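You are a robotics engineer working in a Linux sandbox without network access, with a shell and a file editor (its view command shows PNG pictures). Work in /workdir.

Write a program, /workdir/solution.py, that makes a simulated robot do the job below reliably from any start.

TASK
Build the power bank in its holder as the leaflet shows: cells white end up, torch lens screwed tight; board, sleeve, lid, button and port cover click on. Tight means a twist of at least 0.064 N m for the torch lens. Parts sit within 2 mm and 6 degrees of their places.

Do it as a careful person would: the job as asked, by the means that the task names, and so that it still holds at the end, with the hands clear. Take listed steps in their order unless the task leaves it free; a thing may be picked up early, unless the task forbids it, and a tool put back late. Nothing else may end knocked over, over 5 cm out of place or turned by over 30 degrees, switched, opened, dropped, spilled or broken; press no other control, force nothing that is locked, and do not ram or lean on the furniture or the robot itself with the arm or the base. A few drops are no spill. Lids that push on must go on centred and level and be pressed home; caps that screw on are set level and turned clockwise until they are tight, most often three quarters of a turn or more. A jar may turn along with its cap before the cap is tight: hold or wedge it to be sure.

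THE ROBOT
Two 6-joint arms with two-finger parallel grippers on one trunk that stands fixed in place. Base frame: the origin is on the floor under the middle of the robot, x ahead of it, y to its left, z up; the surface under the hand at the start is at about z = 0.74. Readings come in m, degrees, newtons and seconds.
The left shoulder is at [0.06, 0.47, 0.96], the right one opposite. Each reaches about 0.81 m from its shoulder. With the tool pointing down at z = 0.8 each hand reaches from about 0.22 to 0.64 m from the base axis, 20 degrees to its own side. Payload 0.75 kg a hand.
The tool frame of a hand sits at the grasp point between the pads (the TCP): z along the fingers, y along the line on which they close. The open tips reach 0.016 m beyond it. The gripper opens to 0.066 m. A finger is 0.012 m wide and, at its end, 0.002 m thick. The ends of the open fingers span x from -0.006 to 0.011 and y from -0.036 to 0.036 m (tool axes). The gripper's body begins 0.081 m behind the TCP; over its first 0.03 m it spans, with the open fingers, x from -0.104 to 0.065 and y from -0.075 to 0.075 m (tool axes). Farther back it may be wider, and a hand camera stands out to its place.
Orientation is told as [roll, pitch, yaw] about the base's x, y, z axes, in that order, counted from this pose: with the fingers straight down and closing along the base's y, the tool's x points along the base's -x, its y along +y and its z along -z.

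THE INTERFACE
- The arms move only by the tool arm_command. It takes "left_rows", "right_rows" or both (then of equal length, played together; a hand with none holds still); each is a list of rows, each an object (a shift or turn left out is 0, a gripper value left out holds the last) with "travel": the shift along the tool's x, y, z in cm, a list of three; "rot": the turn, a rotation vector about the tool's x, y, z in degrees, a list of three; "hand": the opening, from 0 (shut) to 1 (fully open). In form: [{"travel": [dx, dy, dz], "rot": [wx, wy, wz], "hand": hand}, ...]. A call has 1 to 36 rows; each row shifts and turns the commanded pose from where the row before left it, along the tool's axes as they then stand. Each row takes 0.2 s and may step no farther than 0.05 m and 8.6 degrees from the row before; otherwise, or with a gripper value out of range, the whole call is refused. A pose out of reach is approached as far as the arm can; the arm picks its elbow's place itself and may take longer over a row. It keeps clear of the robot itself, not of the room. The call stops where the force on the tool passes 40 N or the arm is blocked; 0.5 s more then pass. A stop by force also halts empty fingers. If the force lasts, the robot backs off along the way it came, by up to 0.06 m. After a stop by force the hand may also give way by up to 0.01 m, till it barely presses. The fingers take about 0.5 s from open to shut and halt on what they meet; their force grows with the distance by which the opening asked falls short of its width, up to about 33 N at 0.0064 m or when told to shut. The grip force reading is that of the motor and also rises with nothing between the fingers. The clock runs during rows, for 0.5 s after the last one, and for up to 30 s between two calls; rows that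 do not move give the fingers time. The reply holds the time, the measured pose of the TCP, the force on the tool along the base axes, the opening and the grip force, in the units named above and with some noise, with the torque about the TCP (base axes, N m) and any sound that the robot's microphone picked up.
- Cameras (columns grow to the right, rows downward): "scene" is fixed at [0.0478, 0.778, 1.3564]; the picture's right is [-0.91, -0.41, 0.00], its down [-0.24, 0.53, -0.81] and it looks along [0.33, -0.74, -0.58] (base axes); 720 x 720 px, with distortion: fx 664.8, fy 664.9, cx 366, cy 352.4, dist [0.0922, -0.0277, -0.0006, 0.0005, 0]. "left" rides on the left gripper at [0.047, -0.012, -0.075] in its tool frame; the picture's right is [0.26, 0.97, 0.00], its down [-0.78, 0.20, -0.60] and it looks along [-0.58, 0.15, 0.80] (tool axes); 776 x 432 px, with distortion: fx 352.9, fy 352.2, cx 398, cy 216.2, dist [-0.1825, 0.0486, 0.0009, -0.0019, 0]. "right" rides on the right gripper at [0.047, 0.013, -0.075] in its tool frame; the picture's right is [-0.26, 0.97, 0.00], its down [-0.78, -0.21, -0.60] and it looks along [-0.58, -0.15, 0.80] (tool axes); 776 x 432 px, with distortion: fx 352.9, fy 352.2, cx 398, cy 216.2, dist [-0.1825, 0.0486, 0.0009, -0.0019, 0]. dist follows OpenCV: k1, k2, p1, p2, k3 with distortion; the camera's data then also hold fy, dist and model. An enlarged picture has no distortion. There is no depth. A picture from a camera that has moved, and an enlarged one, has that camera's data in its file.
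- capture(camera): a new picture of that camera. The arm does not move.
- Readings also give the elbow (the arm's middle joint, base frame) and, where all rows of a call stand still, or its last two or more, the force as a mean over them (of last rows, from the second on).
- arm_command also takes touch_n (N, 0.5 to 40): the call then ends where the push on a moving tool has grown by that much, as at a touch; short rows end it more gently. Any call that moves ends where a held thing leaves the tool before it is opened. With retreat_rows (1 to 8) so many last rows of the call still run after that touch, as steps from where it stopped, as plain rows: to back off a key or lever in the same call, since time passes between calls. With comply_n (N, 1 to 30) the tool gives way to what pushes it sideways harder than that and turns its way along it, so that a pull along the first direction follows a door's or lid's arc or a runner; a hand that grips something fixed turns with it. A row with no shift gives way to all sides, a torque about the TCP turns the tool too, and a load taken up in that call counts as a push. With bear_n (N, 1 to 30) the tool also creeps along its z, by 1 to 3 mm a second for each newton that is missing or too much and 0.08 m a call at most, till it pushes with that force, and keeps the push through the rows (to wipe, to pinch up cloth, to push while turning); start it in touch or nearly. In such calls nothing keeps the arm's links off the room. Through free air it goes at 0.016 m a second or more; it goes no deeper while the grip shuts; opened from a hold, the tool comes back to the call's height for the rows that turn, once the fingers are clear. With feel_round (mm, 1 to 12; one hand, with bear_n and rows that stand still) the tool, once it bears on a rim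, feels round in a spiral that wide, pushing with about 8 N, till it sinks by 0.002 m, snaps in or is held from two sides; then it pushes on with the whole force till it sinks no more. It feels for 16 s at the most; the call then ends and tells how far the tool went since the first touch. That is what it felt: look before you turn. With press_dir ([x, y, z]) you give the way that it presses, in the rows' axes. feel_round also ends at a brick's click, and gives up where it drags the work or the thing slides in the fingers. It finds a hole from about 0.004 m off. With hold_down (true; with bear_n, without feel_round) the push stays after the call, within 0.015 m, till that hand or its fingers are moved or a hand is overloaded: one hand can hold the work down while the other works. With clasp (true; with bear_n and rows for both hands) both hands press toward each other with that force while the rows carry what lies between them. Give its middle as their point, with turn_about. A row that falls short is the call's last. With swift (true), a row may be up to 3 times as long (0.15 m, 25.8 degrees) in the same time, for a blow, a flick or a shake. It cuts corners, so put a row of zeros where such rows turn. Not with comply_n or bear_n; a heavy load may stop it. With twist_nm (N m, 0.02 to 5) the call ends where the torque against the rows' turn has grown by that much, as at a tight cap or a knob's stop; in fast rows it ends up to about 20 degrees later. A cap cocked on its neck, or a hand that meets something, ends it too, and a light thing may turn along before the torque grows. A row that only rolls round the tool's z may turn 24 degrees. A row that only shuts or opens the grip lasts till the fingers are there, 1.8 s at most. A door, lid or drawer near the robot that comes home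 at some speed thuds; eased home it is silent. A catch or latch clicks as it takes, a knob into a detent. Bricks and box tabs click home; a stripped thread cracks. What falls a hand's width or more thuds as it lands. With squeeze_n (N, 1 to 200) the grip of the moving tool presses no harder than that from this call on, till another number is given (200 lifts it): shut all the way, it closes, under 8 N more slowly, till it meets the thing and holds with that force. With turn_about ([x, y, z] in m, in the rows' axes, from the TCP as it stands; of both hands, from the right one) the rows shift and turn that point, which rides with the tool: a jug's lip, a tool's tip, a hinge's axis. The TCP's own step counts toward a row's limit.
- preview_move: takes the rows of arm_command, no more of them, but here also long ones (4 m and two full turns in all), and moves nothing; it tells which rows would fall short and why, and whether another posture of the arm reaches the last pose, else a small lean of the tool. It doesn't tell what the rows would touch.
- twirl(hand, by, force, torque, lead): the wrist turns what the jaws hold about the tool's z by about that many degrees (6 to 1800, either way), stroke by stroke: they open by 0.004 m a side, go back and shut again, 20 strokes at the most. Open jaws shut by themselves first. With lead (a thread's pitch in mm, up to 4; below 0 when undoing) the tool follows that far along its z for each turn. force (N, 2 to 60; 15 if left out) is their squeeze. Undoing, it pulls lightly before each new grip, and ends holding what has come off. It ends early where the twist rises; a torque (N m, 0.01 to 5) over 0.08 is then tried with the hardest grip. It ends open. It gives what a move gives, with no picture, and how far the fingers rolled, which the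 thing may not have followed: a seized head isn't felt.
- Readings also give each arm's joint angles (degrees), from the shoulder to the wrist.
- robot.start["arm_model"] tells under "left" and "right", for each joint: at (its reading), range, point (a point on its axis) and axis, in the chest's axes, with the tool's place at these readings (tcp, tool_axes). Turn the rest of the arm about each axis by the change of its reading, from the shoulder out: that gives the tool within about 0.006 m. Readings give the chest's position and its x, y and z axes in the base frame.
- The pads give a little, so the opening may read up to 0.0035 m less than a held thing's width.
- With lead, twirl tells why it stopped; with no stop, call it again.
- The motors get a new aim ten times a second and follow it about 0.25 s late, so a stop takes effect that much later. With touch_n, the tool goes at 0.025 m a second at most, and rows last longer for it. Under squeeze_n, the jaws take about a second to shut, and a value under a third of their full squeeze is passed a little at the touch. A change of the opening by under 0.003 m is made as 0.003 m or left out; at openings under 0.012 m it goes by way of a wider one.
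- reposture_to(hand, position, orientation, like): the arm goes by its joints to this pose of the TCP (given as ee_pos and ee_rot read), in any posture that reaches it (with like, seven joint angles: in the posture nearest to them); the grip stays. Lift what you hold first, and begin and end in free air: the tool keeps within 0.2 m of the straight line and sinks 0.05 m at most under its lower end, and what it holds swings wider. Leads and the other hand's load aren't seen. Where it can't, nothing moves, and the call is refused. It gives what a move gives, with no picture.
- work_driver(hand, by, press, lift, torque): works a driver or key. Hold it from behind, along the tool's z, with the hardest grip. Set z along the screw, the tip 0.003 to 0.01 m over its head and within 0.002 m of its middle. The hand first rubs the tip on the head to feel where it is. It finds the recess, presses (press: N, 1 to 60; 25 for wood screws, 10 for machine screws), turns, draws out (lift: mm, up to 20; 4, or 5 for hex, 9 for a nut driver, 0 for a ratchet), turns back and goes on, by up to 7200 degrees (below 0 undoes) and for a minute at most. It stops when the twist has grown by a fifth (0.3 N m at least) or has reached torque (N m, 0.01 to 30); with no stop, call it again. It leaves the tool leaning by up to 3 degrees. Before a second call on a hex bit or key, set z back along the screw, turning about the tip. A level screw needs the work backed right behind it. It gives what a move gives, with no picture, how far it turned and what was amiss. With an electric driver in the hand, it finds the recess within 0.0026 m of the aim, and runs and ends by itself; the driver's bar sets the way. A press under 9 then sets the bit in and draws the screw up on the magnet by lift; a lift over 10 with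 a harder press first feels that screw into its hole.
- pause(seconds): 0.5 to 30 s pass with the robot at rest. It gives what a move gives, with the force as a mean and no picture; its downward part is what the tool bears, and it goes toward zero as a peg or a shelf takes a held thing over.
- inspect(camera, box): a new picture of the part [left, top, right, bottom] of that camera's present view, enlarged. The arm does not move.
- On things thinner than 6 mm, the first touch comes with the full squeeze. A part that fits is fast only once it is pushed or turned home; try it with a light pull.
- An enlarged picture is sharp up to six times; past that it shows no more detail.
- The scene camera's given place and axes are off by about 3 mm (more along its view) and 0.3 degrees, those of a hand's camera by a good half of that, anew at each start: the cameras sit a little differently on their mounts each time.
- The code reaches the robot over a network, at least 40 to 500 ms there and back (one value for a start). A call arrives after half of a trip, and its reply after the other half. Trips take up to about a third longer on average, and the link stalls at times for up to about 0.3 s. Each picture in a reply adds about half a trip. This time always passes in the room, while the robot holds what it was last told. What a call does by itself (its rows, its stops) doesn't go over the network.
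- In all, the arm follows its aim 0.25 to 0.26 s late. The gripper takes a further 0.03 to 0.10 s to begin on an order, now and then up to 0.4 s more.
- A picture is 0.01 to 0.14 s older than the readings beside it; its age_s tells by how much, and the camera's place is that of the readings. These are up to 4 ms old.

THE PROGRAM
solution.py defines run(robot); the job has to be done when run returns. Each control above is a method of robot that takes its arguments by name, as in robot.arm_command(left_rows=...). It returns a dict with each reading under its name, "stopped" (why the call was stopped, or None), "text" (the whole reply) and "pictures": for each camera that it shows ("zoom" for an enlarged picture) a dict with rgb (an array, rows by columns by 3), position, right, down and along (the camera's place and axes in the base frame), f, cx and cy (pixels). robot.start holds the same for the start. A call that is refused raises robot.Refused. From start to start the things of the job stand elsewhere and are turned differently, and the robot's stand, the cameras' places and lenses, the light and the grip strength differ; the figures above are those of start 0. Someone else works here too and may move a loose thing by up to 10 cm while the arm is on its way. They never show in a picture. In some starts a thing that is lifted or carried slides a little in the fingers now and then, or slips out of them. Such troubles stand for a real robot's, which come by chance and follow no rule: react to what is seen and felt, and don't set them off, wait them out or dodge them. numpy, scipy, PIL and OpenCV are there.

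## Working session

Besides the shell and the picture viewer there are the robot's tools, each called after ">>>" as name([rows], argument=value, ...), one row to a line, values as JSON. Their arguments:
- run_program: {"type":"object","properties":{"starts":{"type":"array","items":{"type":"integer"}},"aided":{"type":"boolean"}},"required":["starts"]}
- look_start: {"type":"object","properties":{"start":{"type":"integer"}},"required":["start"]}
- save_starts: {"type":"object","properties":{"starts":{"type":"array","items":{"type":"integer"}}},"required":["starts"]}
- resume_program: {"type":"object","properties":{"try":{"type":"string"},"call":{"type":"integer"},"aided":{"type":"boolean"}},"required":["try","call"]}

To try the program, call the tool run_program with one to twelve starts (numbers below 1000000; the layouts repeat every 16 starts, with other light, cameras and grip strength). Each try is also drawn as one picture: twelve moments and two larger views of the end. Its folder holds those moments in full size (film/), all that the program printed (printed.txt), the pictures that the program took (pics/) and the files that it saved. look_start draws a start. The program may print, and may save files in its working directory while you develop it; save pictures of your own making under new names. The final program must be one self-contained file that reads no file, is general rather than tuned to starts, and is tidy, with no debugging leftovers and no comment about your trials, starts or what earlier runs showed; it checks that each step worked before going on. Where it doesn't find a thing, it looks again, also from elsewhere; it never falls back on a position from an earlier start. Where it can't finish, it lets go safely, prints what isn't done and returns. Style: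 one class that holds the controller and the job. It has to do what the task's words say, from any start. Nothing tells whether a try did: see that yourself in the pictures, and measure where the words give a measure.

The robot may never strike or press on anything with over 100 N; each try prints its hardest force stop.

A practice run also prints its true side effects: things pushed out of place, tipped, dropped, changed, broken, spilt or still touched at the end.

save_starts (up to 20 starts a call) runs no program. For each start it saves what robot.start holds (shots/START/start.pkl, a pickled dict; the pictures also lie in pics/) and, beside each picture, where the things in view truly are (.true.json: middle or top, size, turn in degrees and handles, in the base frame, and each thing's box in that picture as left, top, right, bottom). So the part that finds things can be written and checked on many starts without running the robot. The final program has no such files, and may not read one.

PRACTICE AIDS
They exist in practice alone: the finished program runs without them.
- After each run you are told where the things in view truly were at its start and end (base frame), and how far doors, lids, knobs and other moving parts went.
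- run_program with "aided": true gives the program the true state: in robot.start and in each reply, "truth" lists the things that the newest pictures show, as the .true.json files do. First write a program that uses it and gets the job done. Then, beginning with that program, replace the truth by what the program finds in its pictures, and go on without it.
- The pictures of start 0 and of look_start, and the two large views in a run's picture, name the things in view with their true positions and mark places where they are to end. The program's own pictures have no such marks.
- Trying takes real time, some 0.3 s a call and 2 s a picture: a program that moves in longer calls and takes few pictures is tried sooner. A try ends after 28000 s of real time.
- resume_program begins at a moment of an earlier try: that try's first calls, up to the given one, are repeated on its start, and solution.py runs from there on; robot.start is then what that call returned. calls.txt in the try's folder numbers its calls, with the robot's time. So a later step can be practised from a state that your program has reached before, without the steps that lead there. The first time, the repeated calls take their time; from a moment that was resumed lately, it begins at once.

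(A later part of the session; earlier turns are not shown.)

```bash
cd /workdir; for s in 96 97 98 100 101 103; do echo == $s; grep -E "DROPPED|TROUBLE|NO [A-Z]|PLAN|FAILED|NOW|RECOVERED|GAVE|FOUND|PRINT|Error" runs/034_start$s/log.txt | cut -c1-175; done
```

```text
== 96
60 110s DROPPED sleeve
74 137s FOUND [482.3 -248.3 766.3] axis [ 0.42 -0.91 -0.01] cpu 8
74 137s PLAN sleeve [482.3 -248.3 766.3] axis [ 0.42 -0.91 -0.01] right relay [336.2 40.0 740.0 0.0 0.0 0.0] cost 16.0 lean 32 at [56.2 -10.0 73.4] cpu 1.1
94 187s TROUBLE the fingers don't get round the sleeve
110 224s FOUND [482.6 -248.3 765.2] axis [ 0.42 -0.91 -0.  ] cpu 1
110 224s PLAN sleeve [482.6 -248.3 765.2] axis [ 0.42 -0.91 -0.  ] right relay [335.8 80.0 740.0 0.0 0.0 135.0] cost 17.3 lean -40 at [56.2 -10.0 73.1] cpu 3.1
129 263s TROUBLE the fingers don't get round the sleeve
145 300s FOUND [482.8 -247.9 765.2] axis [ 0.42 -0.91 -0.  ] cpu 1
145 300s PLAN sleeve [482.8 -247.9 765.2] axis [ 0.42 -0.91 -0.  ] right relay [335.7 40.0 740.0 0.0 0.0 0.0] cost 17.4 lean 32 at [56.2 -0.0 73.4] cpu 3.1
169 350s TROUBLE the fingers don't get round the sleeve
185 387s FOUND [483.9 -247.6 765.2] axis [ 0.43 -0.9  -0.  ] cpu 1
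185 387s PLAN sleeve [483.9 -247.6 765.2] axis [ 0.43 -0.9  -0.  ] right relay [355.5 60.0 740.0 0.0 0.0 165.0] cost 17.4 lean 48 at [56.2 0.0 72.7] cpu 3.1
218 442s TROUBLE the fingers don't get round the sleeve
234 480s FOUND [487.6 -247.9 765.3] axis [ 0.42 -0.91 -0.  ] cpu 1
234 480s PLAN sleeve [487.6 -247.9 765.3] axis [ 0.42 -0.91 -0.  ] right relay [334.8 80.0 740.0 0.0 0.0 135.0] cost 18.3 lean -40 at [56.2 -0.0 73.1] cpu 3.0
255 521s TROUBLE the fingers don't get round the sleeve
271 559s FOUND [489.3 -247.1 765.3] axis [ 0.43 -0.9  -0.  ] cpu 1
271 559s PLAN sleeve [489.3 -247.1 765.3] axis [ 0.43 -0.9  -0.  ] right relay [334.5 40.0 740.0 0.0 0.0 0.0] cost 18.5 lean 48 at [56.2 -10.0 72.7] cpu 3.1
291 602s TROUBLE the fingers don't get round the sleeve
307 640s FOUND [492.4 -245.2 765.3] axis [ 0.44 -0.9  -0.01] cpu 1
307 640s PLAN sleeve [492.4 -245.2 765.3] axis [ 0.44 -0.9  -0.01] right relay [334.2 40.0 740.0 0.0 0.0 0.0] cost 18.9 lean 24 at [56.2 -10.0 73.7] cpu 3.0
327 686s TROUBLE the fingers don't get round the sleeve
343 724s FOUND [492.6 -244.9 765.4] axis [ 0.44 -0.9  -0.01] cpu 1
GAVE UP sleeve
NO FORCED cover
343 724s RECOVERED cover 0 [437.6 213.3 740.9 -3.2 0.4 8.9]
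343 724s PLAN forced lens left 48.0 [294.2 -186.0 753.5] axis [0. 1. 0.]
TROUBLE forced the lens isn't where it should be
389 825s NOT FOUND  cpu 4
456 948s NOT FOUND  cpu 5
473 993s NOT FOUND  cpu 4
537 1107s NOT FOUND  cpu 4
TROUBLE OUTER lens the lens is nowhere to be seen
544 1127s PLAN forced button left 48.0 [293.7 -184.5 746.5] axis [0. 1. 0.]
TROUBLE forced the button isn't where it should be
598 1234s FOUND [300.3 -242.9 747.6] axis [ 0.86 -0.5  -0.12] cpu 6
598 1234s NOW button [300.3 -242.9 747.6] axis [ 0.86 -0.5  -0.12]
598 1234s PLAN forced button right 46.0 [293.7 -260.0 749.0] axis [ 0. -0. -1.]
621 1279s NOW button [293.0 -260.2 749.7] axis [-0.02 -0.   -1.  ]
626 1286s PLAN button [292.9 -260.2 749.9] axis [-0.01 -0.   -1.  ] right relay [336.3 -163.9 746.5] axis [-0.5   0.87  0.  ] cost 20.3 lean -46 at [0.0 -0.0 4.5] cpu 1.9
652 1335s PLAN button [336.9 -163.8 747.3] axis [-0.5   0.87 -0.04] left direct cost 6.5 lean 48 at [0.0 -0.0 7.1] cpu 0.3
NO RECOVERY button
== 97
NO NATURAL sleeve
50 63s RECOVERED sleeve 0 [580.2 -244.0 739.3 -0.1 -0.1 105.1]
NO FORCED cover
50 63s RECOVERED cover 0 [381.1 268.3 739.8 -2.4 1.7 165.7]
50 63s PLAN forced lens left -48.0 [348.0 186.0 753.5] axis [-0. -1.  0.]
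TROUBLE forced the lens isn't where it should be
95 188s NOT FOUND  cpu 5
158 304s NOT FOUND  cpu 4
177 358s NOT FOUND  cpu 5
TROUBLE OUTER lens row 1 steps farther than a row can; nothing moved
185 372s PLAN forced button left 48.0 [350.6 -163.9 746.5] axis [-0.5   0.87  0.  ]
219 439s NOW button [350.7 -164.4 747.0] axis [-0.5   0.86 -0.  ]
219 439s PLAN forced button right 46.0 [348.0 -340.0 749.0] axis [ 0.  0. -1.]
244 491s NOW button [347.2 -339.4 750.1] axis [ 0.    0.01 -1.  ]
249 498s PLAN button [347.1 -339.8 749.8] axis [-0.    0.02 -1.  ] right relay [350.5 -163.9 746.5] axis [-0.5   0.87  0.  ] cost 16.8 lean 46 at [0.0 -0.0 4.5] cpu 1.3
276 544s TROUBLE the button isn't where it should be
293 587s FOUND [342.3 -142.5 741.2 -0.2 -0.2 0.2] cpu 6
293 587s RECOVERED button 1 [342.3 -142.5 741.2 -0.2 -0.2 0.2]
== 98
NO NATURAL sleeve
50 57s RECOVERED sleeve 0 [551.4 -276.4 739.5 0.1 0.5 92.6]
NO FORCED cover
50 57s RECOVERED cover 0 [615.0 343.8 737.8 0.4 2.6 72.5]
50 57s PLAN forced lens left -48.0 [242.9 17.0 753.5] axis [0.87 0.5  0.  ]
TROUBLE forced the lens isn't where it should be
93 172s NOT FOUND  cpu 4
157 281s NOT FOUND  cpu 3
TROUBLE OUTER lens the lens is nowhere to be seen
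211 367s PLAN forced button left 48.0 [246.2 56.1 746.5] axis [0.5  0.87 0.  ]
236 409s NOW button [246.9 55.5 746.8] axis [ 0.5   0.87 -0.  ]
NO FORCED button
242 421s PLAN button [246.9 55.5 746.9] axis [ 0.51  0.86 -0.06] left direct cost 6.2 lean 48 at [0.0 -0.0 7.1] cpu 0.3
NO RECOVERY button
== 100
61 107s DROPPED sleeve
78 150s NOT FOUND  cpu 10
137 256s NOT FOUND  cpu 7
197 366s NOT FOUND  cpu 7
TROUBLE OUTER sleeve the sleeve is nowhere to be seen
NO FORCED cover
197 366s RECOVERED cover 0 [611.0 330.4 740.2 -1.1 3.0 36.8]
197 366s PLAN forced lens left 40.0 [344.7 34.8 753.5] axis [0.5  0.87 0.  ]
TROUBLE forced the lens isn't where it should be
242 461s NOT FOUND  cpu 5
305 560s NOT FOUND  cpu 4
317 593s NOT FOUND  cpu 2
334 629s NOT FOUND  cpu 4
TROUBLE OUTER lens row 1 steps farther than a row can; nothing moved
343 646s PLAN forced button left 40.0 [345.3 36.1 746.5] axis [0.5  0.87 0.  ]
373 691s NOW button [346.9 37.6 743.1] axis [ 0.48  0.88 -0.  ]
NO FORCED button
379 702s PLAN button [346.9 37.7 743.1] axis [ 0.48  0.88 -0.  ] left relay [348.4 122.3 746.5] axis [-0.87 -0.5   0.  ] cost 14.5 lean 75 at [-0.0 -0.0 3.9] cpu 1.2
401 736s PLAN button [348.3 122.2 745.1] axis [-0.86 -0.51  0.  ] left relay [348.5 -62.2 746.5] axis [-0.87  0.5   0.  ] cost 13.9 lean 75 at [-0.0 -0.0 3.9] cpu 1.2
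423 765s PLAN button [348.2 -61.7 745.2] axis [-0.87  0.5   0.  ] left direct cost 7.1 lean 48 at [0.0 -0.0 7.1] cpu 0.1
NO RECOVERY button
== 101
61 105s DROPPED sleeve
75 131s NOT FOUND  cpu 9
185 327s NOT FOUND  cpu 6
TROUBLE OUTER sleeve the sleeve is nowhere to be seen
NO FORCED cover
185 327s RECOVERED cover 0 [415.6 317.4 740.7 -2.0 3.4 82.8]
185 327s PLAN forced lens left 40.0 [354.2 -165.2 753.5] axis [-0.5   0.87  0.  ]
213 382s NOW lens [354.5 -167.1 756.4] axis [-0.5   0.87  0.02]
213 382s PLAN forced lens right 46.0 [349.7 -340.0 752.0] axis [ 0.  0. -1.]
TROUBLE OUTER lens the lens isn't where it should be
231 425s PLAN forced button left 48.0 [353.7 82.3 746.5] axis [-0.87 -0.5   0.  ]
254 464s NOW button [353.9 81.6 746.4] axis [-0.87 -0.5  -0.  ]
NO FORCED button
259 473s PLAN button [354.1 81.8 746.1] axis [-0.87 -0.5   0.  ] left direct cost 5.5 lean 48 at [0.0 -0.0 7.1] cpu 0.3
NO RECOVERY button
== 103
NO NATURAL sleeve
50 51s RECOVERED sleeve 0 [589.0 -298.5 739.1 -0.3 -0.1 -3.6]
NO FORCED cover
50 51s RECOVERED cover 0 [479.2 178.6 740.6 -0.7 3.4 69.6]
50 51s PLAN forced lens left 40.0 [411.8 0.0 753.5] axis [-1.  0.  0.]
TROUBLE forced the lens isn't where it should be
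97 172s NOT FOUND  cpu 5
211 345s NOT FOUND  cpu 4
TROUBLE OUTER lens the lens is nowhere to be seen
216 355s PLAN forced button right 40.0 [409.3 -82.2 746.5] axis [-0.87  0.5   0.  ]
TROUBLE forced the button isn't where it should be
261 442s FOUND [415.4 -85.8 741.1 -0.3 0.3 -0.2] cpu 6
261 442s NOW button [415.4 -85.8 741.1 -0.3 0.3 -0.2]
NO FORCED button
266 453s RECOVERED button 0 [415.3 -86.1 741.2 -0.4 0.5 -0.3]
```

```bash
cd /workdir; ls; ls old; wc -l src/*.py; cat mk.sh
```

```text
__pycache__
dev
mk.sh
old
pics
runs
shots
solution.py
src
start0
c_vision_multi.py
src_1520
src_1650
src_1830
src_2020
src_2150
src_2210
src_2215
   208 src/a_geom.py
   182 src/b_shapes.py
   286 src/c_vision.py
   194 src/d_parts.py
   163 src/e_find.py
   666 src/f_main.py
   677 src/g_job.py
  2376 total
#!/bin/bash
# usage: mk.sh dev/files...
cd /workdir; cat src/a_geom.py src/b_shapes.py src/c_vision.py src/d_parts.py $(ls src/e_*.py 2>/dev/null) src/f_main.py src/g_job.py "$@" > solution.py; python3 -m py_compile solution.py
```

```bash
cd /workdir; sed -n 1,420p src/f_main.py
```

```text
# ---------------------------------------------------------------- the builder

SPARE = 0.005
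STIFFNESS = np.array([200, 285, 285, 69, 165, 10])
SHOULDER = np.eye(6)[1]
MOST_TRIM = np.r_[[0.006] * 3, [0.7 * DEG] * 3]
LEVEL = np.array([1, 1, 0, 0, 0, 1])
SUNK = 0.0014

# An arm's errors are its joints' offsets and twists of its base, its hand and its camera's mount.
JOINTS, BASE, DRIFT, MOUNT = (slice(6 * k, 6 * k + 6) for k in range(4))
ARM_SPREADS = (np.eye(6) * (2 * DEG) ** 2, spread_of(3, 0.4), spread_of(0.35, 0.06), spread_of((2, 2, 3), 0.25))
PICTURE_SPREAD = spread_of(0.1, 0.1)
SHIFT = spread_of((1.5, 1.5, 0.3), (0.7, 0.7, 1))
NUDGES = (spread_of((2.5, 2.5, 0.5), (1, 1, 2)), spread_of((7, 7, 4), (4, 4, 7)))
SLIPS = ((1.2, 0.3, 1.5, 1), (3, 0.5, 4, 2), (8, 0.5, 14, 2))
DROPS = (spread_of(3, 3), spread_of((12, 12, 8), (6, 6, 14)))
LET_GO = spread_of((1.5, 1.5, 2), 1.5)
MOST_THINGS = 28
RELAY_COST = 7
ROLL, ROLL_COST = 7 * DEG, 9
LEAST_MERIT, LEAST_SUPPORT, UPRIGHT_FAVOUR = 0.3, 120, 1.2
SURVEY = ((0.3, (0.25, 0.34, 0.43, 0.52, 0.61, 0.70)), (0.06, (0.66, 0.55, 0.45, 0.35, 0.25)))
CLEAR_SIGHT = 22 * DEG
WHITE_END = 0.15
TWIST = 0.09
SCREW_SQUEEZE = 8

# How far a part may be off its place (mm level, mm up, degrees of tilt and of turn) to be home, on its seat, or near.
HOME, CELL_HOME, ON_SEAT, NEAR = (3, 2.6, 2.6, 3), (5, 6, 6, 180), (3, 7, 8, 7), (14, 14, 20, 20)


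def reach_cost(spare):
    return np.where(spare < SPARE, np.inf, (np.maximum(0.04 - spare, 0) / 0.025) ** 2 + (np.maximum(0.012 - spare, 0) / 0.004) ** 2)


def upright_enough(heights):
    """Whether a tool points down and closes about level, by the upward parts of its x, y and z axes."""
    return (heights[..., 2] < -0.4) & (np.abs(heights[..., 1]) < 0.45)


def looseness(shoulder, q):
    """How far each joint droops under the arm's weight, and how far its friction holds it back."""
    T = forward(shoulder, q)[0]
    reach = np.linalg.norm((wrist_of(T) + 0.07 * T[:3, 2] - shoulder)[:2])
    return np.array([0, 2.2 * reach, 0.45, 0, 0, 0]) * DEG, np.array([0.07, 1.65 * reach, 0.25, 0.1, 0.12, 0.1]) * DEG


def slack_scale(slack):
    return np.r_[np.array(slack)[[0, 0, 1]] * MM, np.array(slack)[[2, 2, 3]] * DEG]


class Builder:
    """Keeps a map of the bench and of the arms' own errors, and builds the power bank by it."""

    def __init__(self, robot):
        self.robot, self.reply = robot, robot.start
        self.things = []
        self.watched = []
        self.snapped = False
        self.failures = []
        self.empty_grasps = 0
        self.rehearsed = set()
        self.fixtures = [TRUNK]
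        self.bare = np.zeros(PLAN.shape[:2], bool)
        self.spread = np.zeros((48 + 6 * MOST_THINGS,) * 2)
        chest = pose(np.array(self.reply["chest axes"]).T, self.reply["chest position"])
        self.arms = []
        for k, name in enumerate(HANDS):
            read = read_pose(self.reply, name)
            self.arms.append(Record(
                name=name, shoulder=apply(chest, self.reply["arm_model"][name]["point"][1]), aim=read, looked_from=read,
                mount=inverse(read) @ camera_pose(self.reply["pictures"][name]), looks=0, error=np.zeros(24),
                slot=np.arange(24 * k, 24 * k + 24), trim=np.zeros(6), misses=0, wood=None, held=None, grip=None, width=0.0,
                shaken=False))
            for part, spread in zip((JOINTS, BASE, DRIFT, MOUNT), ARM_SPREADS):
                self.forget(self.arms[k].slot[part], spread)
        for arm in self.arms:
            self.anchor(arm)

    def call(self, control, **arguments):
        self.reply = getattr(self.robot, control)(**arguments)
        self.listen(self.reply)
        return self.reply

    def listen(self, reply):
        """Notes whether the part at hand was last heard snapping in or popping out."""
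        for sound in re.findall(r"\b(snap|pop)\b", reply.get("text", "")):
            self.snapped = sound == "snap"

    # ------------------------------------------------------------ the map

    def forget(self, slot, spread):
        self.spread[slot, :] = self.spread[:, slot] = 0
        self.spread[np.ix_(slot, slot)] = spread

    def loosen(self, thing, spread):
        self.spread[np.ix_(thing.slot, thing.slot)] += spread

    def tie(self, thing, base, spread):
        """Makes the map as sure of a thing as of the base that it stands on, but for the given spread."""
        L = lever(base.pose[:3, 3], thing.pose[:3, 3])
        self.spread[thing.slot, :] = L @ self.spread[base.slot, :]
        self.spread[:, thing.slot] = self.spread[:, base.slot] @ L.T
        self.loosen(thing, spread)

    def play(self, arm, slide, across, pivot, wobbles):
        """The spread of a held part that slides along the pads and across them (mm), pivots (degrees) and wobbles between them."""
        wobble = wobbles * WOBBLE.get(arm.held.kind, 0.5)
        L = lever(arm.grip.pad, arm.held.in_hand[:3, 3])
        return L @ spread_of((slide, across, slide), (wobble, pivot, wobble)) @ L.T

    def add_thing(self, kind, where, spread):
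        first = min(set(range(48, len(self.spread), 6)) - {thing.slot[0] for thing in self.things})
        thing = Record(kind=kind, shape=SHAPES[kind], pose=where, slot=np.arange(first, first + 6), in_hand=None,
                       built=False, seen=None, step=None)
        self.things.append(thing)
        self.forget(thing.slot, spread)
        return thing

    def remove(self, thing):
        self.things = [other for other in self.things if other is not thing]

    def all_of(self, kind):
        return [thing for thing in self.things if thing.kind == kind]

    def reading(self, arm):
        return read_pose(self.reply, arm.name)

    def base_error(self, arm):
        return nudged(pose(None, arm.shoulder), arm.error[BASE]) @ pose(None, -arm.shoulder)

    def tool(self, arm, read=None):
        """Where the tool truly is at a reading, by default the latest."""
        q = joints_for(arm.shoulder, self.reading(arm) if read is None else read) + arm.error[JOINTS]
        return nudged(self.base_error(arm) @ forward(arm.shoulder, q)[0], arm.error[DRIFT])

    def joints_at(self, arm, T):
        """The joint readings at which the tool truly is at T."""
        return joints_for(arm.shoulder, inverse(self.base_error(arm)) @ nudged(T, -arm.error[DRIFT])) - arm.error[JOINTS]

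    def spare(self, arm, T):
        """The reach that is left with the tool truly at T."""
        read = forward(arm.shoulder, self.joints_at(arm, T))[0]
        return min(spare_reach(arm.shoulder, wrist_of(read)), spare_reach(arm.shoulder, wrist_of(T)) + 0.005)

    def in_reach(self, arm, T):
        """T, drawn in toward the shoulder as far as need be."""
        T = drawn_in(arm.shoulder, T)
        return drawn_in(arm.shoulder, T, SPARE + spare_reach(arm.shoulder, wrist_of(T)) - self.spare(arm, T))

    def solids(self, leave_out=(), near=None, within=0.0):
        return [solid for thing in self.things if not any(thing is other for other in leave_out)
                and (near is None or np.linalg.norm((thing.pose[:3, 3] - near)[:2]) < within + KINDS[thing.kind].size[0] * MM / 2)
                for solid in placed_solids(thing)]

    def green_solids(self, grow, leave_out=None):
        return [solid for thing in self.things if thing.kind in ("cell", "board") and thing is not leave_out
                for solid in placed_solids(thing, grow)]

    def place_view(self, view):
        arm = view.arm
        view.tool = self.tool(arm, view.read)
        view.pose = view.tool @ nudged(arm.mount, arm.error[MOUNT])
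        if arm.held:
            arm.held.pose = view.tool @ arm.held.in_hand

    def relative_motion(self, view, thing):
        """How a thing moves against a camera with each number of the map."""
        arm, at, A = view.arm, thing.pose[:3, 3], np.zeros((6, len(self.spread)))
        A[:, arm.slot[MOUNT]] = -lever(view.pose[:3, 3], at) @ turned_axes(view.tool)
        if thing is arm.held:
            A[:, thing.slot] = turned_axes(view.tool)
        else:
            A[:, thing.slot] = np.eye(6)
            A[:, arm.slot[JOINTS]] = -jacobian(arm.shoulder, joints_for(arm.shoulder, view.read) + arm.error[JOINTS], at)
            A[:, arm.slot[BASE]] = -lever(arm.shoulder, at)
            A[:, arm.slot[DRIFT]] = -lever(view.tool[:3, 3], at)
        return A

    def learn(self, found):
        """Carries what a picture showed about one thing over to the whole map."""
        gain = self.spread @ found.motion.T @ np.linalg.inv(found.before)
        self.spread -= gain @ (found.before - found.spread) @ gain.T
        self.spread = (self.spread + self.spread.T) / 2
        change = gain @ found.twist
        for arm in self.arms:
            arm.error += change[arm.slot]
        for thing in self.things:
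            if thing.in_hand is None:
                thing.pose = nudged(thing.pose, change[thing.slot])
            else:
                thing.in_hand = nudged(thing.in_hand, change[thing.slot])

    def examine(self, view, thing, search=None, doubt=np.zeros((6, 6))):
        """Fits a thing to a picture near where the map has it, searching as widely as the map is unsure."""
        A = self.relative_motion(view, thing)
        spread = A @ self.spread @ A.T + A[:, thing.slot] @ doubt @ A[:, thing.slot].T + PICTURE_SPREAD
        middle = (view.pose[:3, 3] + thing.pose[:3, 3]) / 2
        body = changed(thing, shape=OVERTURNED.get(thing.kind, thing.shape) if tilt_of(thing.pose) > 45 * DEG else thing.shape,
                       others=self.solids([thing], middle, np.linalg.norm((middle - thing.pose[:3, 3])[:2]) + 0.06),
                       green=self.green_solids(0.5 * MM, thing) if thing.kind == "cell" else [])
        found = max((fit(view, changed(body, pose=guess), thing.pose, spread)
                     for guess in rough_fits(view, body, spread if search is None else search)),
                    key=lambda f: f.share * f.count ** 0.2 * np.exp(-0.01 * f.surprise))
        found.motion, found.before, found.doubt = A, spread, doubt
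        width = np.sqrt(np.trace(spread[:3, :3])) if search is None else 0
        if width > WIDE_SEARCH:
            found.good = found.share > (0.9 if width > 2.5 * WIDE_SEARCH else 0.8) and found.count > max(20, 0.5 * found.whole)
        else:
            least = 0.35 if thing.built and found.surprise < 18 and not doubt.any() else 0.55
            found.good = found.share > least and found.count * found.share >= 10
        found.good &= found.surprise < 60 and all(np.linalg.norm(middle_of(other.kind, other.pose) - middle_of(thing.kind, found.pose)) > 0.011
                                                  for other in self.all_of(thing.kind) if other is not thing)
        return found

    def doubts(self, arm, thing):
        """The spreads by which a thing may have moved since it was last seen."""
        if thing is arm.held:
            return [self.play(arm, *slip) for slip in SLIPS]
        if thing.built:
            return () if thing.kind in ("tray", "deep") else (SHIFT,)
        return () if thing.kind == "holder" else NUDGES

    def match(self, view, thing, watched=False):
        """Looks for a thing near where the map has it, farther off if it is watched, and learns from it if it is there."""
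        hull = hull_points(thing.kind)
        if not in_picture(view, project(view, apply(thing.pose, hull))).any():
            return None
        found = self.examine(view, thing)
        for doubt in self.doubts(view.arm, thing):
            settled = found.good and found.surprise < 18
            if (settled and found.share > 0.85 * watched) or not (found.good or watched):
                break
            again = self.examine(view, thing, doubt=doubt)
            if thing.built:
                again.good &= again.share > 0.8 and again.count > 40
            jump = np.linalg.norm(apply(again.pose, hull) - apply(found.pose, hull), axis=1).max() / MM
            if again.good and again.share > (found.share + 0.01 * jump + (0.05 if settled else -0.1) if found.good else min(0.75, found.share + 0.25)):
                found = again
        if found.good and (thing is not view.arm.held or view.arm.shaken or found.doubt.any()):
            view.arm.shaken &= thing is not view.arm.held
            self.loosen(thing, found.doubt)
            self.learn(found)
            self.place_view(view)
        return found

    def turn_to(self, view):
        """Makes a picture the one that the map learns from; the hand's drift differs from place to place."""
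        arm = view.arm
        way = difference(view.read, arm.looked_from)
        kept, drift = np.exp(-0.05 - np.linalg.norm(way[:3]) / 0.15 - np.linalg.norm(way[3:])), arm.slot[DRIFT]
        arm.looked_from = view.read
        arm.error[DRIFT] *= kept
        self.spread[drift, :] *= kept
        self.spread[:, drift] *= kept
        self.spread[np.ix_(drift, drift)] += (1 - kept ** 2) * ARM_SPREADS[2]
        self.place_view(view)

    def picture(self, arm):
        reply = self.robot.capture(camera=arm.name)
        picture = reply["pictures"][arm.name]
        self.listen(reply)
        arm.looks += 1
        arm.mount = nudged(arm.mount, difference(inverse(self.reading(arm)) @ camera_pose(picture), arm.mount) / arm.looks)
        view = make_view(picture, finger_screens(self.reply[arm.name + "_width"], nudged(arm.mount, arm.error[MOUNT])))
        view.arm, view.read, view.wood = arm, camera_pose(picture) @ inverse(arm.mount), arm.wood
        self.turn_to(view)
        return view

    def look(self, arm):
        """Takes a picture and brings the map into line with it."""
        view = self.picture(arm)
        for thing in sorted(self.things, key=lambda t: -KINDS[t.kind].size[0] / np.linalg.norm(t.pose[:3, 3] - view.pose[:3, 3])):
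            thing.seen = self.match(view, thing, any(thing is other for other in self.watched))
        if arm.wood is not None:
            self.chart(view)
        return view

    # ------------------------------------------------------------ finding

    def sightings(self, views, kind, sign):
        """The things of a kind that pictures show on the table by a sign and the map hasn't, the clearest first."""
        sightings, on_side = [], abs(sign.rest[2, 2]) < 0.5
        search = spread_of((4, 4, 0.1), (0.1, 0.1, 1 if KINDS[kind].turns == ROUND and not on_side else sign.turn / 2))
        for view in views:
            self.place_view(view)
            for patch in patches(view, sign, {"cell": 12, "rack": 8}.get(kind, 3)):
                for flip in (0, np.pi) if KINDS[kind].turns == 1 or on_side else (0,):
                    guess = flat_pose(*patch.place, sign.foot, patch.yaw + flip) @ sign.rest
                    if self.taken(kind, guess, sign.propped):
                        continue
                    thing = self.add_thing(kind, guess, sign.spread)
                    found = self.examine(view, thing, search)
                    self.remove(thing)
                    merit = found.share ** 2 * found.count / (found.count + 0.3 * found.whole) * (0.5 + 0.6 * patch.score)
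                    if found.share > 0.7 and found.surprise < 20 and found.count > max(25, 0.45 * found.whole) and merit > LEAST_MERIT:
                        sightings.append(Record(view=view, place=inverse(view.pose) @ found.pose, merit=merit))
        return sorted(sightings, key=lambda sighting: -sighting.merit)

    def taken(self, kind, where, propped=False):
        """Whether a thing can't be at a pose for the fixtures or, unless it may be propped on them, for the other things."""
        middle = middle_of(kind, where)
        return clearance(middle[None], self.fixtures) < 0 or not propped and any(
            (np.abs(apply(inverse(thing.pose), middle)[:2]) < np.array(KINDS[thing.kind].size[:2]) * MM / 2 + 0.003).all()
            for thing in self.things if thing.in_hand is None and (thing.kind, kind) != ("rack", "cell") and not fallen(thing))

    def discover(self, views, kind, near=None):
        """Adds to the map what these pictures show best of a kind, till it has as many as there are; tells whether it found any."""
        missing = self.missing(kind)
        for sighting in self.sightings(views, kind, SIGNS[kind]):
            self.turn_to(sighting.view)
            seen = sighting.view.pose @ sighting.place
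            where = flat_pose(*seen[:2, 3], SIGNS[kind].foot, yaw_of(seen))
            if self.missing(kind) and not self.taken(kind, where) and (near is None or np.linalg.norm((where - near)[:2, 3]) < 0.16):
                self.adopt(kind, where, SIGNS[kind].spread, sighting.view, views, spread_of(1, 0.5))
        return self.missing(kind) < missing

    def vote(self, view, thing, found):
        """1 if a picture bears a thing out, -1 if it speaks against it, and 0 if it shows too little of it."""
        if found and thing.kind in ("cell", "lens") and not fallen(thing):
            white = whiteness(view, thing.kind, thing.pose, self.solids([thing]))
            if white is not None:
                return 1 if white > WHITE_END and found.share > 0.5 else -1
        return 0 if not found or found.count <= 0.4 * found.whole else 1 if found.share > 0.6 else -1

    def snapshot(self):
        return self.spread.copy(), [arm.error.copy() for arm in self.arms], [(thing, thing.pose, thing.in_hand) for thing in self.things]

    def restore(self, snapshot):
        spread, errors, things = snapshot
        self.spread, self.things = spread.copy(), [thing for thing, _, _ in things]
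        for arm, error in zip(self.arms, errors):
            arm.error = error.copy()
        for thing, where, in_hand in things:
            thing.pose, thing.in_hand = where, in_hand

    def adopt(self, kind, where, spread, view, views, search=None):
        """Enters a thing in the map if a picture shows it near a pose and the other pictures don't speak against it."""
        self.turn_to(view)
        before = self.snapshot()
        thing = self.add_thing(kind, where, spread)
        found = self.examine(view, thing, search)
        votes = [1 if found.good else -1]
        if found.good:
            self.learn(found)
            for other in sorted(views, key=lambda v: (v.arm is not view.arm, np.linalg.norm(difference(v.read, view.read))))[1:]:
                self.turn_to(other)
                votes.append(self.vote(other, thing, self.match(other, thing)))
        if sum(votes) < 1 + (search is None):
            self.restore(before)
            return False
        if kind == "holder":
            self.fixtures += fixtures_round(thing.pose)
        return True

    def missing(self, kind):
        return (10 if kind == "cell" else 1) - len(self.all_of(kind))

    def vantage(self, arm, eye, target, above_axis=CLEAR_SIGHT):
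        """The tool's pose at which the camera sees a target from a place, clear of the fingers."""
        sight = unit(np.subtract(target, eye))
        right = unit(np.cross((1, 0, 0), sight))
        camera = pose(np.c_[right, np.cross(sight, right), sight] @ rot_x(-above_axis), eye)
        return camera @ inverse(arm.mount)

    def view_from(self, arm, goal):
        if min(goal[2, 3], self.tool(arm)[2, 3]) > TABLE + 0.2:
            self.slide(arm, goal, 0.03, opening=FULL_OPENING)
        else:
            self.travel(arm, goal, FULL_OPENING)
        return self.look(arm)

    def survey(self, kinds, offset=0.0):
        """Looks over the whole bench with both hands' cameras."""
        views = []
        for arm in self.arms:
            self.make_room(arm)
            side = np.sign(arm.shoulder[1])
            goals = [self.vantage(arm, (0.22 + 0.3 * (x - 0.24), side * (y + offset), 1.09), (x + offset, side * (y + offset), TABLE))
                     for y, xs in SURVEY for x in xs]
            own = [self.view_from(arm, self.in_reach(arm, goal)) for goal in goals]
            arm.wood = wood_colour(own) if arm.wood is None else arm.wood
            for view in own:
                view.wood = arm.wood
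            views += own
        for kind in kinds:
            self.discover(views, kind)
        for view in views:
            self.place_view(view)
            self.chart(view)
        return views

    def chart(self, view):
        """Notes where a picture shows the bare table."""
        self.bare |= from_above(view, "wood", 0) > 0.6

    def look_round(self, place):
        """Pictures of a place from as far apart as the nearer arm can take them."""
        arm = min(self.arms, key=lambda a: np.linalg.norm(a.shoulder - place))
        self.make_room(arm)
        solids = self.solids() + self.fixtures
        stands = []
        for zenith in np.array([45, 30, 15]) * DEG:
            for azimuth in np.arange(12) * 30 * DEG:
                side = rot_z(azimuth) @ rot_y(zenith) @ UP
                T = self.vantage(arm, place + side * 0.25 / np.cos(zenith) ** 0.5, place, 15 * DEG)
                if self.stance_cost(arm, T, FULL_OPENING, solids, 0) < np.inf and self.gaps(T, FULL_OPENING, solids).min() > 5:
                    stands.append((side, T))
        chosen = stands[:1]
        while len(chosen) < min(5, len(stands)):
            chosen.append(min(stands, key=lambda stand: max(stand[0] @ side for side, _ in chosen)))
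        return [self.view_from(arm, T) for _, T in sorted(chosen, key=lambda stand: stand[0][1])]

    def stray_green(self, views, points):
        """How far the pictures agree (-1 to 1) that something green, which the map hasn't, is at each point."""
        solids, green = self.solids(), self.green_solids(1.5 * MM)
        votes, voters = np.zeros(len(points)), np.ones(len(points))
```

```bash
cd /workdir; sed -n 420,666p src/f_main.py
```

```text
        votes, voters = np.zeros(len(points)), np.ones(len(points))
        for view in views:
            self.place_view(view)
            eye, pixels = view.pose[:3, 3], project(view, points)
            rows = np.flatnonzero(in_picture(view, pixels))
            rows = rows[~out_of_sight(view, points[rows], solids) & ~blocked(2 * points[rows] - eye, eye, green)]
            votes[rows] += 2 * sample(colour_match(view, "green"), pixels[rows]) - 1
            voters[rows] += 1
        return votes / voters

    def discover_fallen(self, views, near):
        """Adds to the map a cell that lies or leans near a place; tells whether there is one."""
        origin = np.r_[near[:2], TABLE]
        score, middle, axis = best_rod(self.stray_green(views, ROOM.reshape(-1, 3) + origin).reshape(ROOM.shape[:3]))
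        ends = [pose(pointing(way), origin + middle) @ pose(None, (0, 0, -0.0325)) for way in (axis, -axis)]
        if score < 0.15 or not any(self.adopt("cell", end, spread_of(4, (6, 6, 8)), view, views) for view in views for end in ends):
            return False
        cell = self.things[-1]
        ends, others = (cell.pose, cell.pose @ UPENDED), self.solids([cell])
        for view in views:
            self.place_view(view)
        signs = [[white - WHITE_END for view in views if (white := whiteness(view, "cell", end, others)) is not None] for end in ends]
        cell.pose = ends[np.argmax([max(each, default=0.05 * end[2, 2]) for each, end in zip(signs, ends)])]
        self.forget(cell.slot, spread_of(2.5, 3))
        return True

    def support(self, views, thing):
        """The edge points of a thing that the pictures bear out less twice those that they don't, and all that are in sight."""
        fits = []
        for view in views:
            self.turn_to(view)
            fits.append(self.examine(view, thing))
        return sum(found.count * (3 * found.share - 2) for found in fits), sum(found.count for found in fits)

    def discover_lying(self, views, kind):
        """Enters a dropped part in the map in whichever way of lying the pictures bear out best; tells whether there is one."""
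        trials = []
        for part in self.all_of(kind):
            trials.append((UPRIGHT_FAVOUR * self.support(views, part)[0], self.snapshot()))
            self.remove(part)
        blank = self.snapshot()
        for sign in lying_signs(kind):
            for sighting in self.sightings(views, kind, sign)[:4]:
                self.turn_to(sighting.view)
                if self.adopt(kind, sighting.view.pose @ sighting.place, sign.spread, sighting.view, views, spread_of(1, 0.5)):
                    support, most = self.support(views, self.things[-1])
                    if support > max(0.5 * most, LEAST_SUPPORT):
                        trials.append((support * (UPRIGHT_FAVOUR if sign.rest[2, 2] > 0.5 else 1), self.snapshot()))
                    self.restore(blank)
        if trials:
            self.restore(max(trials, key=lambda trial: trial[0])[1])
        return bool(trials)

    def search_round(self, kind, near, guesses=()):
        """Looks for a thing at some poses and round a place, whichever way it lies; tells whether it was found."""
        views = self.look_round(middle_of(kind, near))

        def at_guesses(spread):
            return any(self.adopt(kind, guess, spread, view, views) for guess in guesses for view in views)

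        found = at_guesses(DROPS[0]) or self.discover(views, kind, near)
        if kind == "cell":
            found = found or self.discover_fallen(views, near[:3, 3])
        elif kind in SMALL_PARTS or not found:
            found = self.discover_lying(views, kind)
        return found or at_guesses(DROPS[1])

    def suspects(self, views, kind):
        """The few poses at which pictures of the whole bench hint at a thing that has been dropped."""
        if kind == "cell":
            places = PLAN[::2, ::2]
            green = [self.stray_green(views, raised(places.reshape(-1, 2), TABLE + z)) for z in (0.009, 0.026)]
            best = uniform_filter(np.max(green, axis=0).reshape(places.shape[:2]), 5).argmax()
            return [flat_pose(*places.reshape(-1, 2)[best], TABLE)]
        poses = []
        for sighting in sorted([each for sign in lying_signs(kind) for each in self.sightings(views, kind, sign)], key=lambda s: -s.merit):
            where = sighting.view.pose @ sighting.place
            if all(np.linalg.norm((where - other)[:2, 3]) > 0.09 for other in poses):
                poses.append(where)
        return poses[:3]

    def search(self, kind, guesses=()):
        """Finds a thing that the map hasn't: where it is guessed to be first, then all over the bench."""
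        missing = self.missing(kind)
        if guesses and self.search_round(kind, guesses[0], guesses):
            return
        for offset in (0.04, -0.04):
            views = self.survey([kind], offset)
            if self.missing(kind) < missing:
                if kind in SMALL_PARTS:
                    self.search_round(kind, self.all_of(kind)[0].pose)
                return
            if any(self.search_round(kind, where) for where in self.suspects(views, kind)):
                return
        raise LookupError(f"the {kind} is nowhere to be seen")

    # ------------------------------------------------------------ moving

    def send(self, arm, aims, opening=None, **options):
        """Commands the arm through poses as it reads them; tells whether it was stopped."""
        steps = [arm.aim]
        for T in aims:
            steps += between(steps[-1], drawn_in(arm.shoulder, T), 0.045, 8 * DEG)
        stopped = False
        for first in range(1, len(steps), 36):
            rows = []
            for T in steps[first:first + 36]:
                # The robot takes a row to two decimals, so the aim has to add up the rounded rows.
                step = inverse(arm.aim) @ T
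                travel, rot = np.round(100 * step[:3, 3], 2), np.round(rotation_vector(step[:3, :3]) / DEG, 2)
                arm.aim = arm.aim @ pose(rotation(rot * DEG), travel / 100)
                rows.append({"travel": travel.tolist(), "rot": rot.tolist()})
            if opening is not None:
                rows[0]["hand"] = float(np.clip(opening / FULL_OPENING, 0, 1))
            stopped = bool(self.call("arm_command", **{arm.name + "_rows": rows}, **options)["stopped"])
            if stopped or "out of reach" in self.reply["text"]:
                arm.aim = self.reading(arm)
                self.anchor(arm)
            if stopped:
                break
        if arm.held:
            arm.held.pose = self.tool(arm) @ arm.held.in_hand
            if opening is None and self.reply[arm.name + "_width"] < arm.width - 0.0038:
                raise RuntimeError(f"the {self.detach(arm).kind} left the fingers")
        return stopped

    def joints(self, arm):
        return joints_for(arm.shoulder, self.reading(arm))

    def aim_for(self, arm, q, drive=0.0):
        """The command that brings the joints to q, each driven against its friction one way or the other (-1 to 1)."""
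        droop, friction = looseness(arm.shoulder, q)
        return nudged(forward(arm.shoulder, q + drive * friction - droop)[0], arm.trim)

    def anchor(self, arm):
        """Sets the arm's command, which stops and limits leave unknown, to where the arm stands."""
        aim = drawn_in(arm.shoulder, self.aim_for(arm, self.joints(arm)))
        with suppress(self.robot.Refused):
            self.call("reposture_to", hand=arm.name, position=aim[:3, 3].tolist(), orientation=read_angles(aim),
                      like=self.reply[arm.name + "_joint angles"])
            arm.aim = aim

    def strain(self, arm, point):
        """How far the joints' commands have to lead for a point of the tool to press down with a newton."""
        return jacobian(arm.shoulder, self.joints(arm), apply(self.reading(arm), point))[:3].T @ -UP / STIFFNESS

    def follow(self, arm, path, opening=None, lead=0.0, **options):
        """Moves the tool along true poses, leading each joint by what its friction holds it back."""
        q, drive, aims = self.joints(arm), np.zeros(6), []
        for T in path:
            step = self.joints_at(arm, T) - q
            q = q + step
            drive = np.clip(drive + 8 * step / looseness(arm.shoulder, q)[1], -1, 1)
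            aims.append(self.aim_for(arm, q + lead, drive))
        return self.send(arm, aims + aims[-1:], opening, **options)

    def slide(self, arm, goal, step=0.012, **options):
        return self.follow(arm, between(self.tool(arm), goal, step, 5 * DEG), **options)

    def miss(self, arm, goal, point):
        """The twist from the tool to its goal, told about a point in the tool's axes."""
        return difference(goal @ pose(None, point), self.tool(arm) @ pose(None, point))

    def tap(self, arm, goal, point, depth=0.0, lift=0.005):
        """Comes down on a pose, or so much past it, by the shoulder alone, which repeats far better than a move of all joints."""
        q = self.joints_at(arm, goal)
        rate = jacobian(arm.shoulder, q, apply(goal, point))[2, 1]
        high, low = (q + SHOULDER * height / rate for height in (lift, -depth))
        self.send(arm, [self.aim_for(arm, high, -SHOULDER)] * 2
                  + [self.aim_for(arm, low + share * (high - low), SHOULDER) for share in (1, 0.5, 0, 0)])

    def correct(self, arm, miss, point):
        """Makes later commands at this place allow for a part of a miss; the rest is chance."""
        tool = self.tool(arm)
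        arm.misses += 1
        arm.trim = np.clip(arm.trim + max(1 / (arm.misses + 0.8), 0.3) * lever(apply(tool, point), tool[:3, 3]) @ miss, -MOST_TRIM, MOST_TRIM)

    def steer(self, arm, goal, slack, point=TIP_MIDDLE, tries=6):
        """Brings the tool to its goal in free air, within the slack (mm level, mm up, degrees of tilt and of turn)."""
        for _ in range(tries):
            self.tap(arm, goal, point)
            miss = self.miss(arm, goal, point)
            self.correct(arm, miss, point)
            if np.abs(miss / slack_scale(slack)).max() < 1:
                return True
        return False

    def outline_points(self, arm, opening):
        points = [finger_points(opening), BODY_POINTS]
        if arm.held:
            points.append(apply(arm.held.in_hand, hull_points(arm.held.kind)))
        return np.vstack(points)

    def way(self, arm, start, goal, pull=0.0):
        """Poses on the straight line to a goal, turning as the joints do; pull bows the line toward the robot."""
        a, b = (joints_for(arm.shoulder, T) for T in (start, goal))
        count = int(max(np.abs(b - a).sum() / (9 * DEG), np.linalg.norm(difference(start, goal)[:3]) / 0.03)) + 1
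        return [self.in_reach(arm, pose(forward(arm.shoulder, a + share * (b - a))[0][:3, :3],
                                        (1 - share) * start[:3, 3] + share * goal[:3, 3] - (pull * np.sin(np.pi * share), 0, 0)))
                for share in np.linspace(0, 1, count + 1)]

    def route(self, arm, goal):
        """A way to the goal that goes up, across above everything, and down."""
        start = self.tool(arm)
        points = self.outline_points(arm, FULL_OPENING)
        solids = self.solids([arm.held]) + self.fixtures
        best = (-np.inf, None)
        for rise in np.arange(0, 0.16, 0.02):
            for pull in (0, 0.05):
                ends = []
                for T in (start, goal):
                    height = max(start[2, 3], goal[2, 3], TABLE + 0.085 - (apply(T, points)[:, 2].min() - T[2, 3])) + rise
                    ends.append(self.in_reach(arm, shifted(T, (0, 0, height - T[2, 3]))))
                across = self.way(arm, *ends, pull)
                swept = np.vstack([apply(T, points) for T in across])
                margin = min(clearance(swept, solids), swept[:, 2].min() - TABLE - 0.05)
                if margin > best[0] + 0.002:
                    best = (margin, across)
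                if best[0] > 0.02:
                    break
            if best[0] > 0.02:
                break
        across = best[1]
        return between(start, across[0], 0.025, 8 * DEG) + across + across[-1:] + between(across[-1], goal, 0.02, 8 * DEG)

    def travel(self, arm, goal, opening=None):
        arm.trim, arm.misses = np.zeros(6), 0
        self.anchor(arm)
        return self.follow(arm, self.route(arm, goal), opening)

    def park(self, arm):
        side = np.sign(arm.shoulder[1])
        rest = pose(rot_z(-side * 30 * DEG) @ DOWN, arm.shoulder + (0.26, -side * 0.06, 0.03))
        if np.linalg.norm(difference(rest, self.tool(arm))[:3]) > 0.03:
            self.travel(arm, rest)

    def make_room(self, arm):
        for other in self.arms:
            if other is not arm:
                self.park(other)

    def set_fingers(self, arm, opening, **options):
        return self.send(arm, [arm.aim] * 3, opening, **options)

    def rise(self, arm, height, step=0.012):
        self.slide(arm, self.in_reach(arm, shifted(self.tool(arm), height * UP)), step)
```

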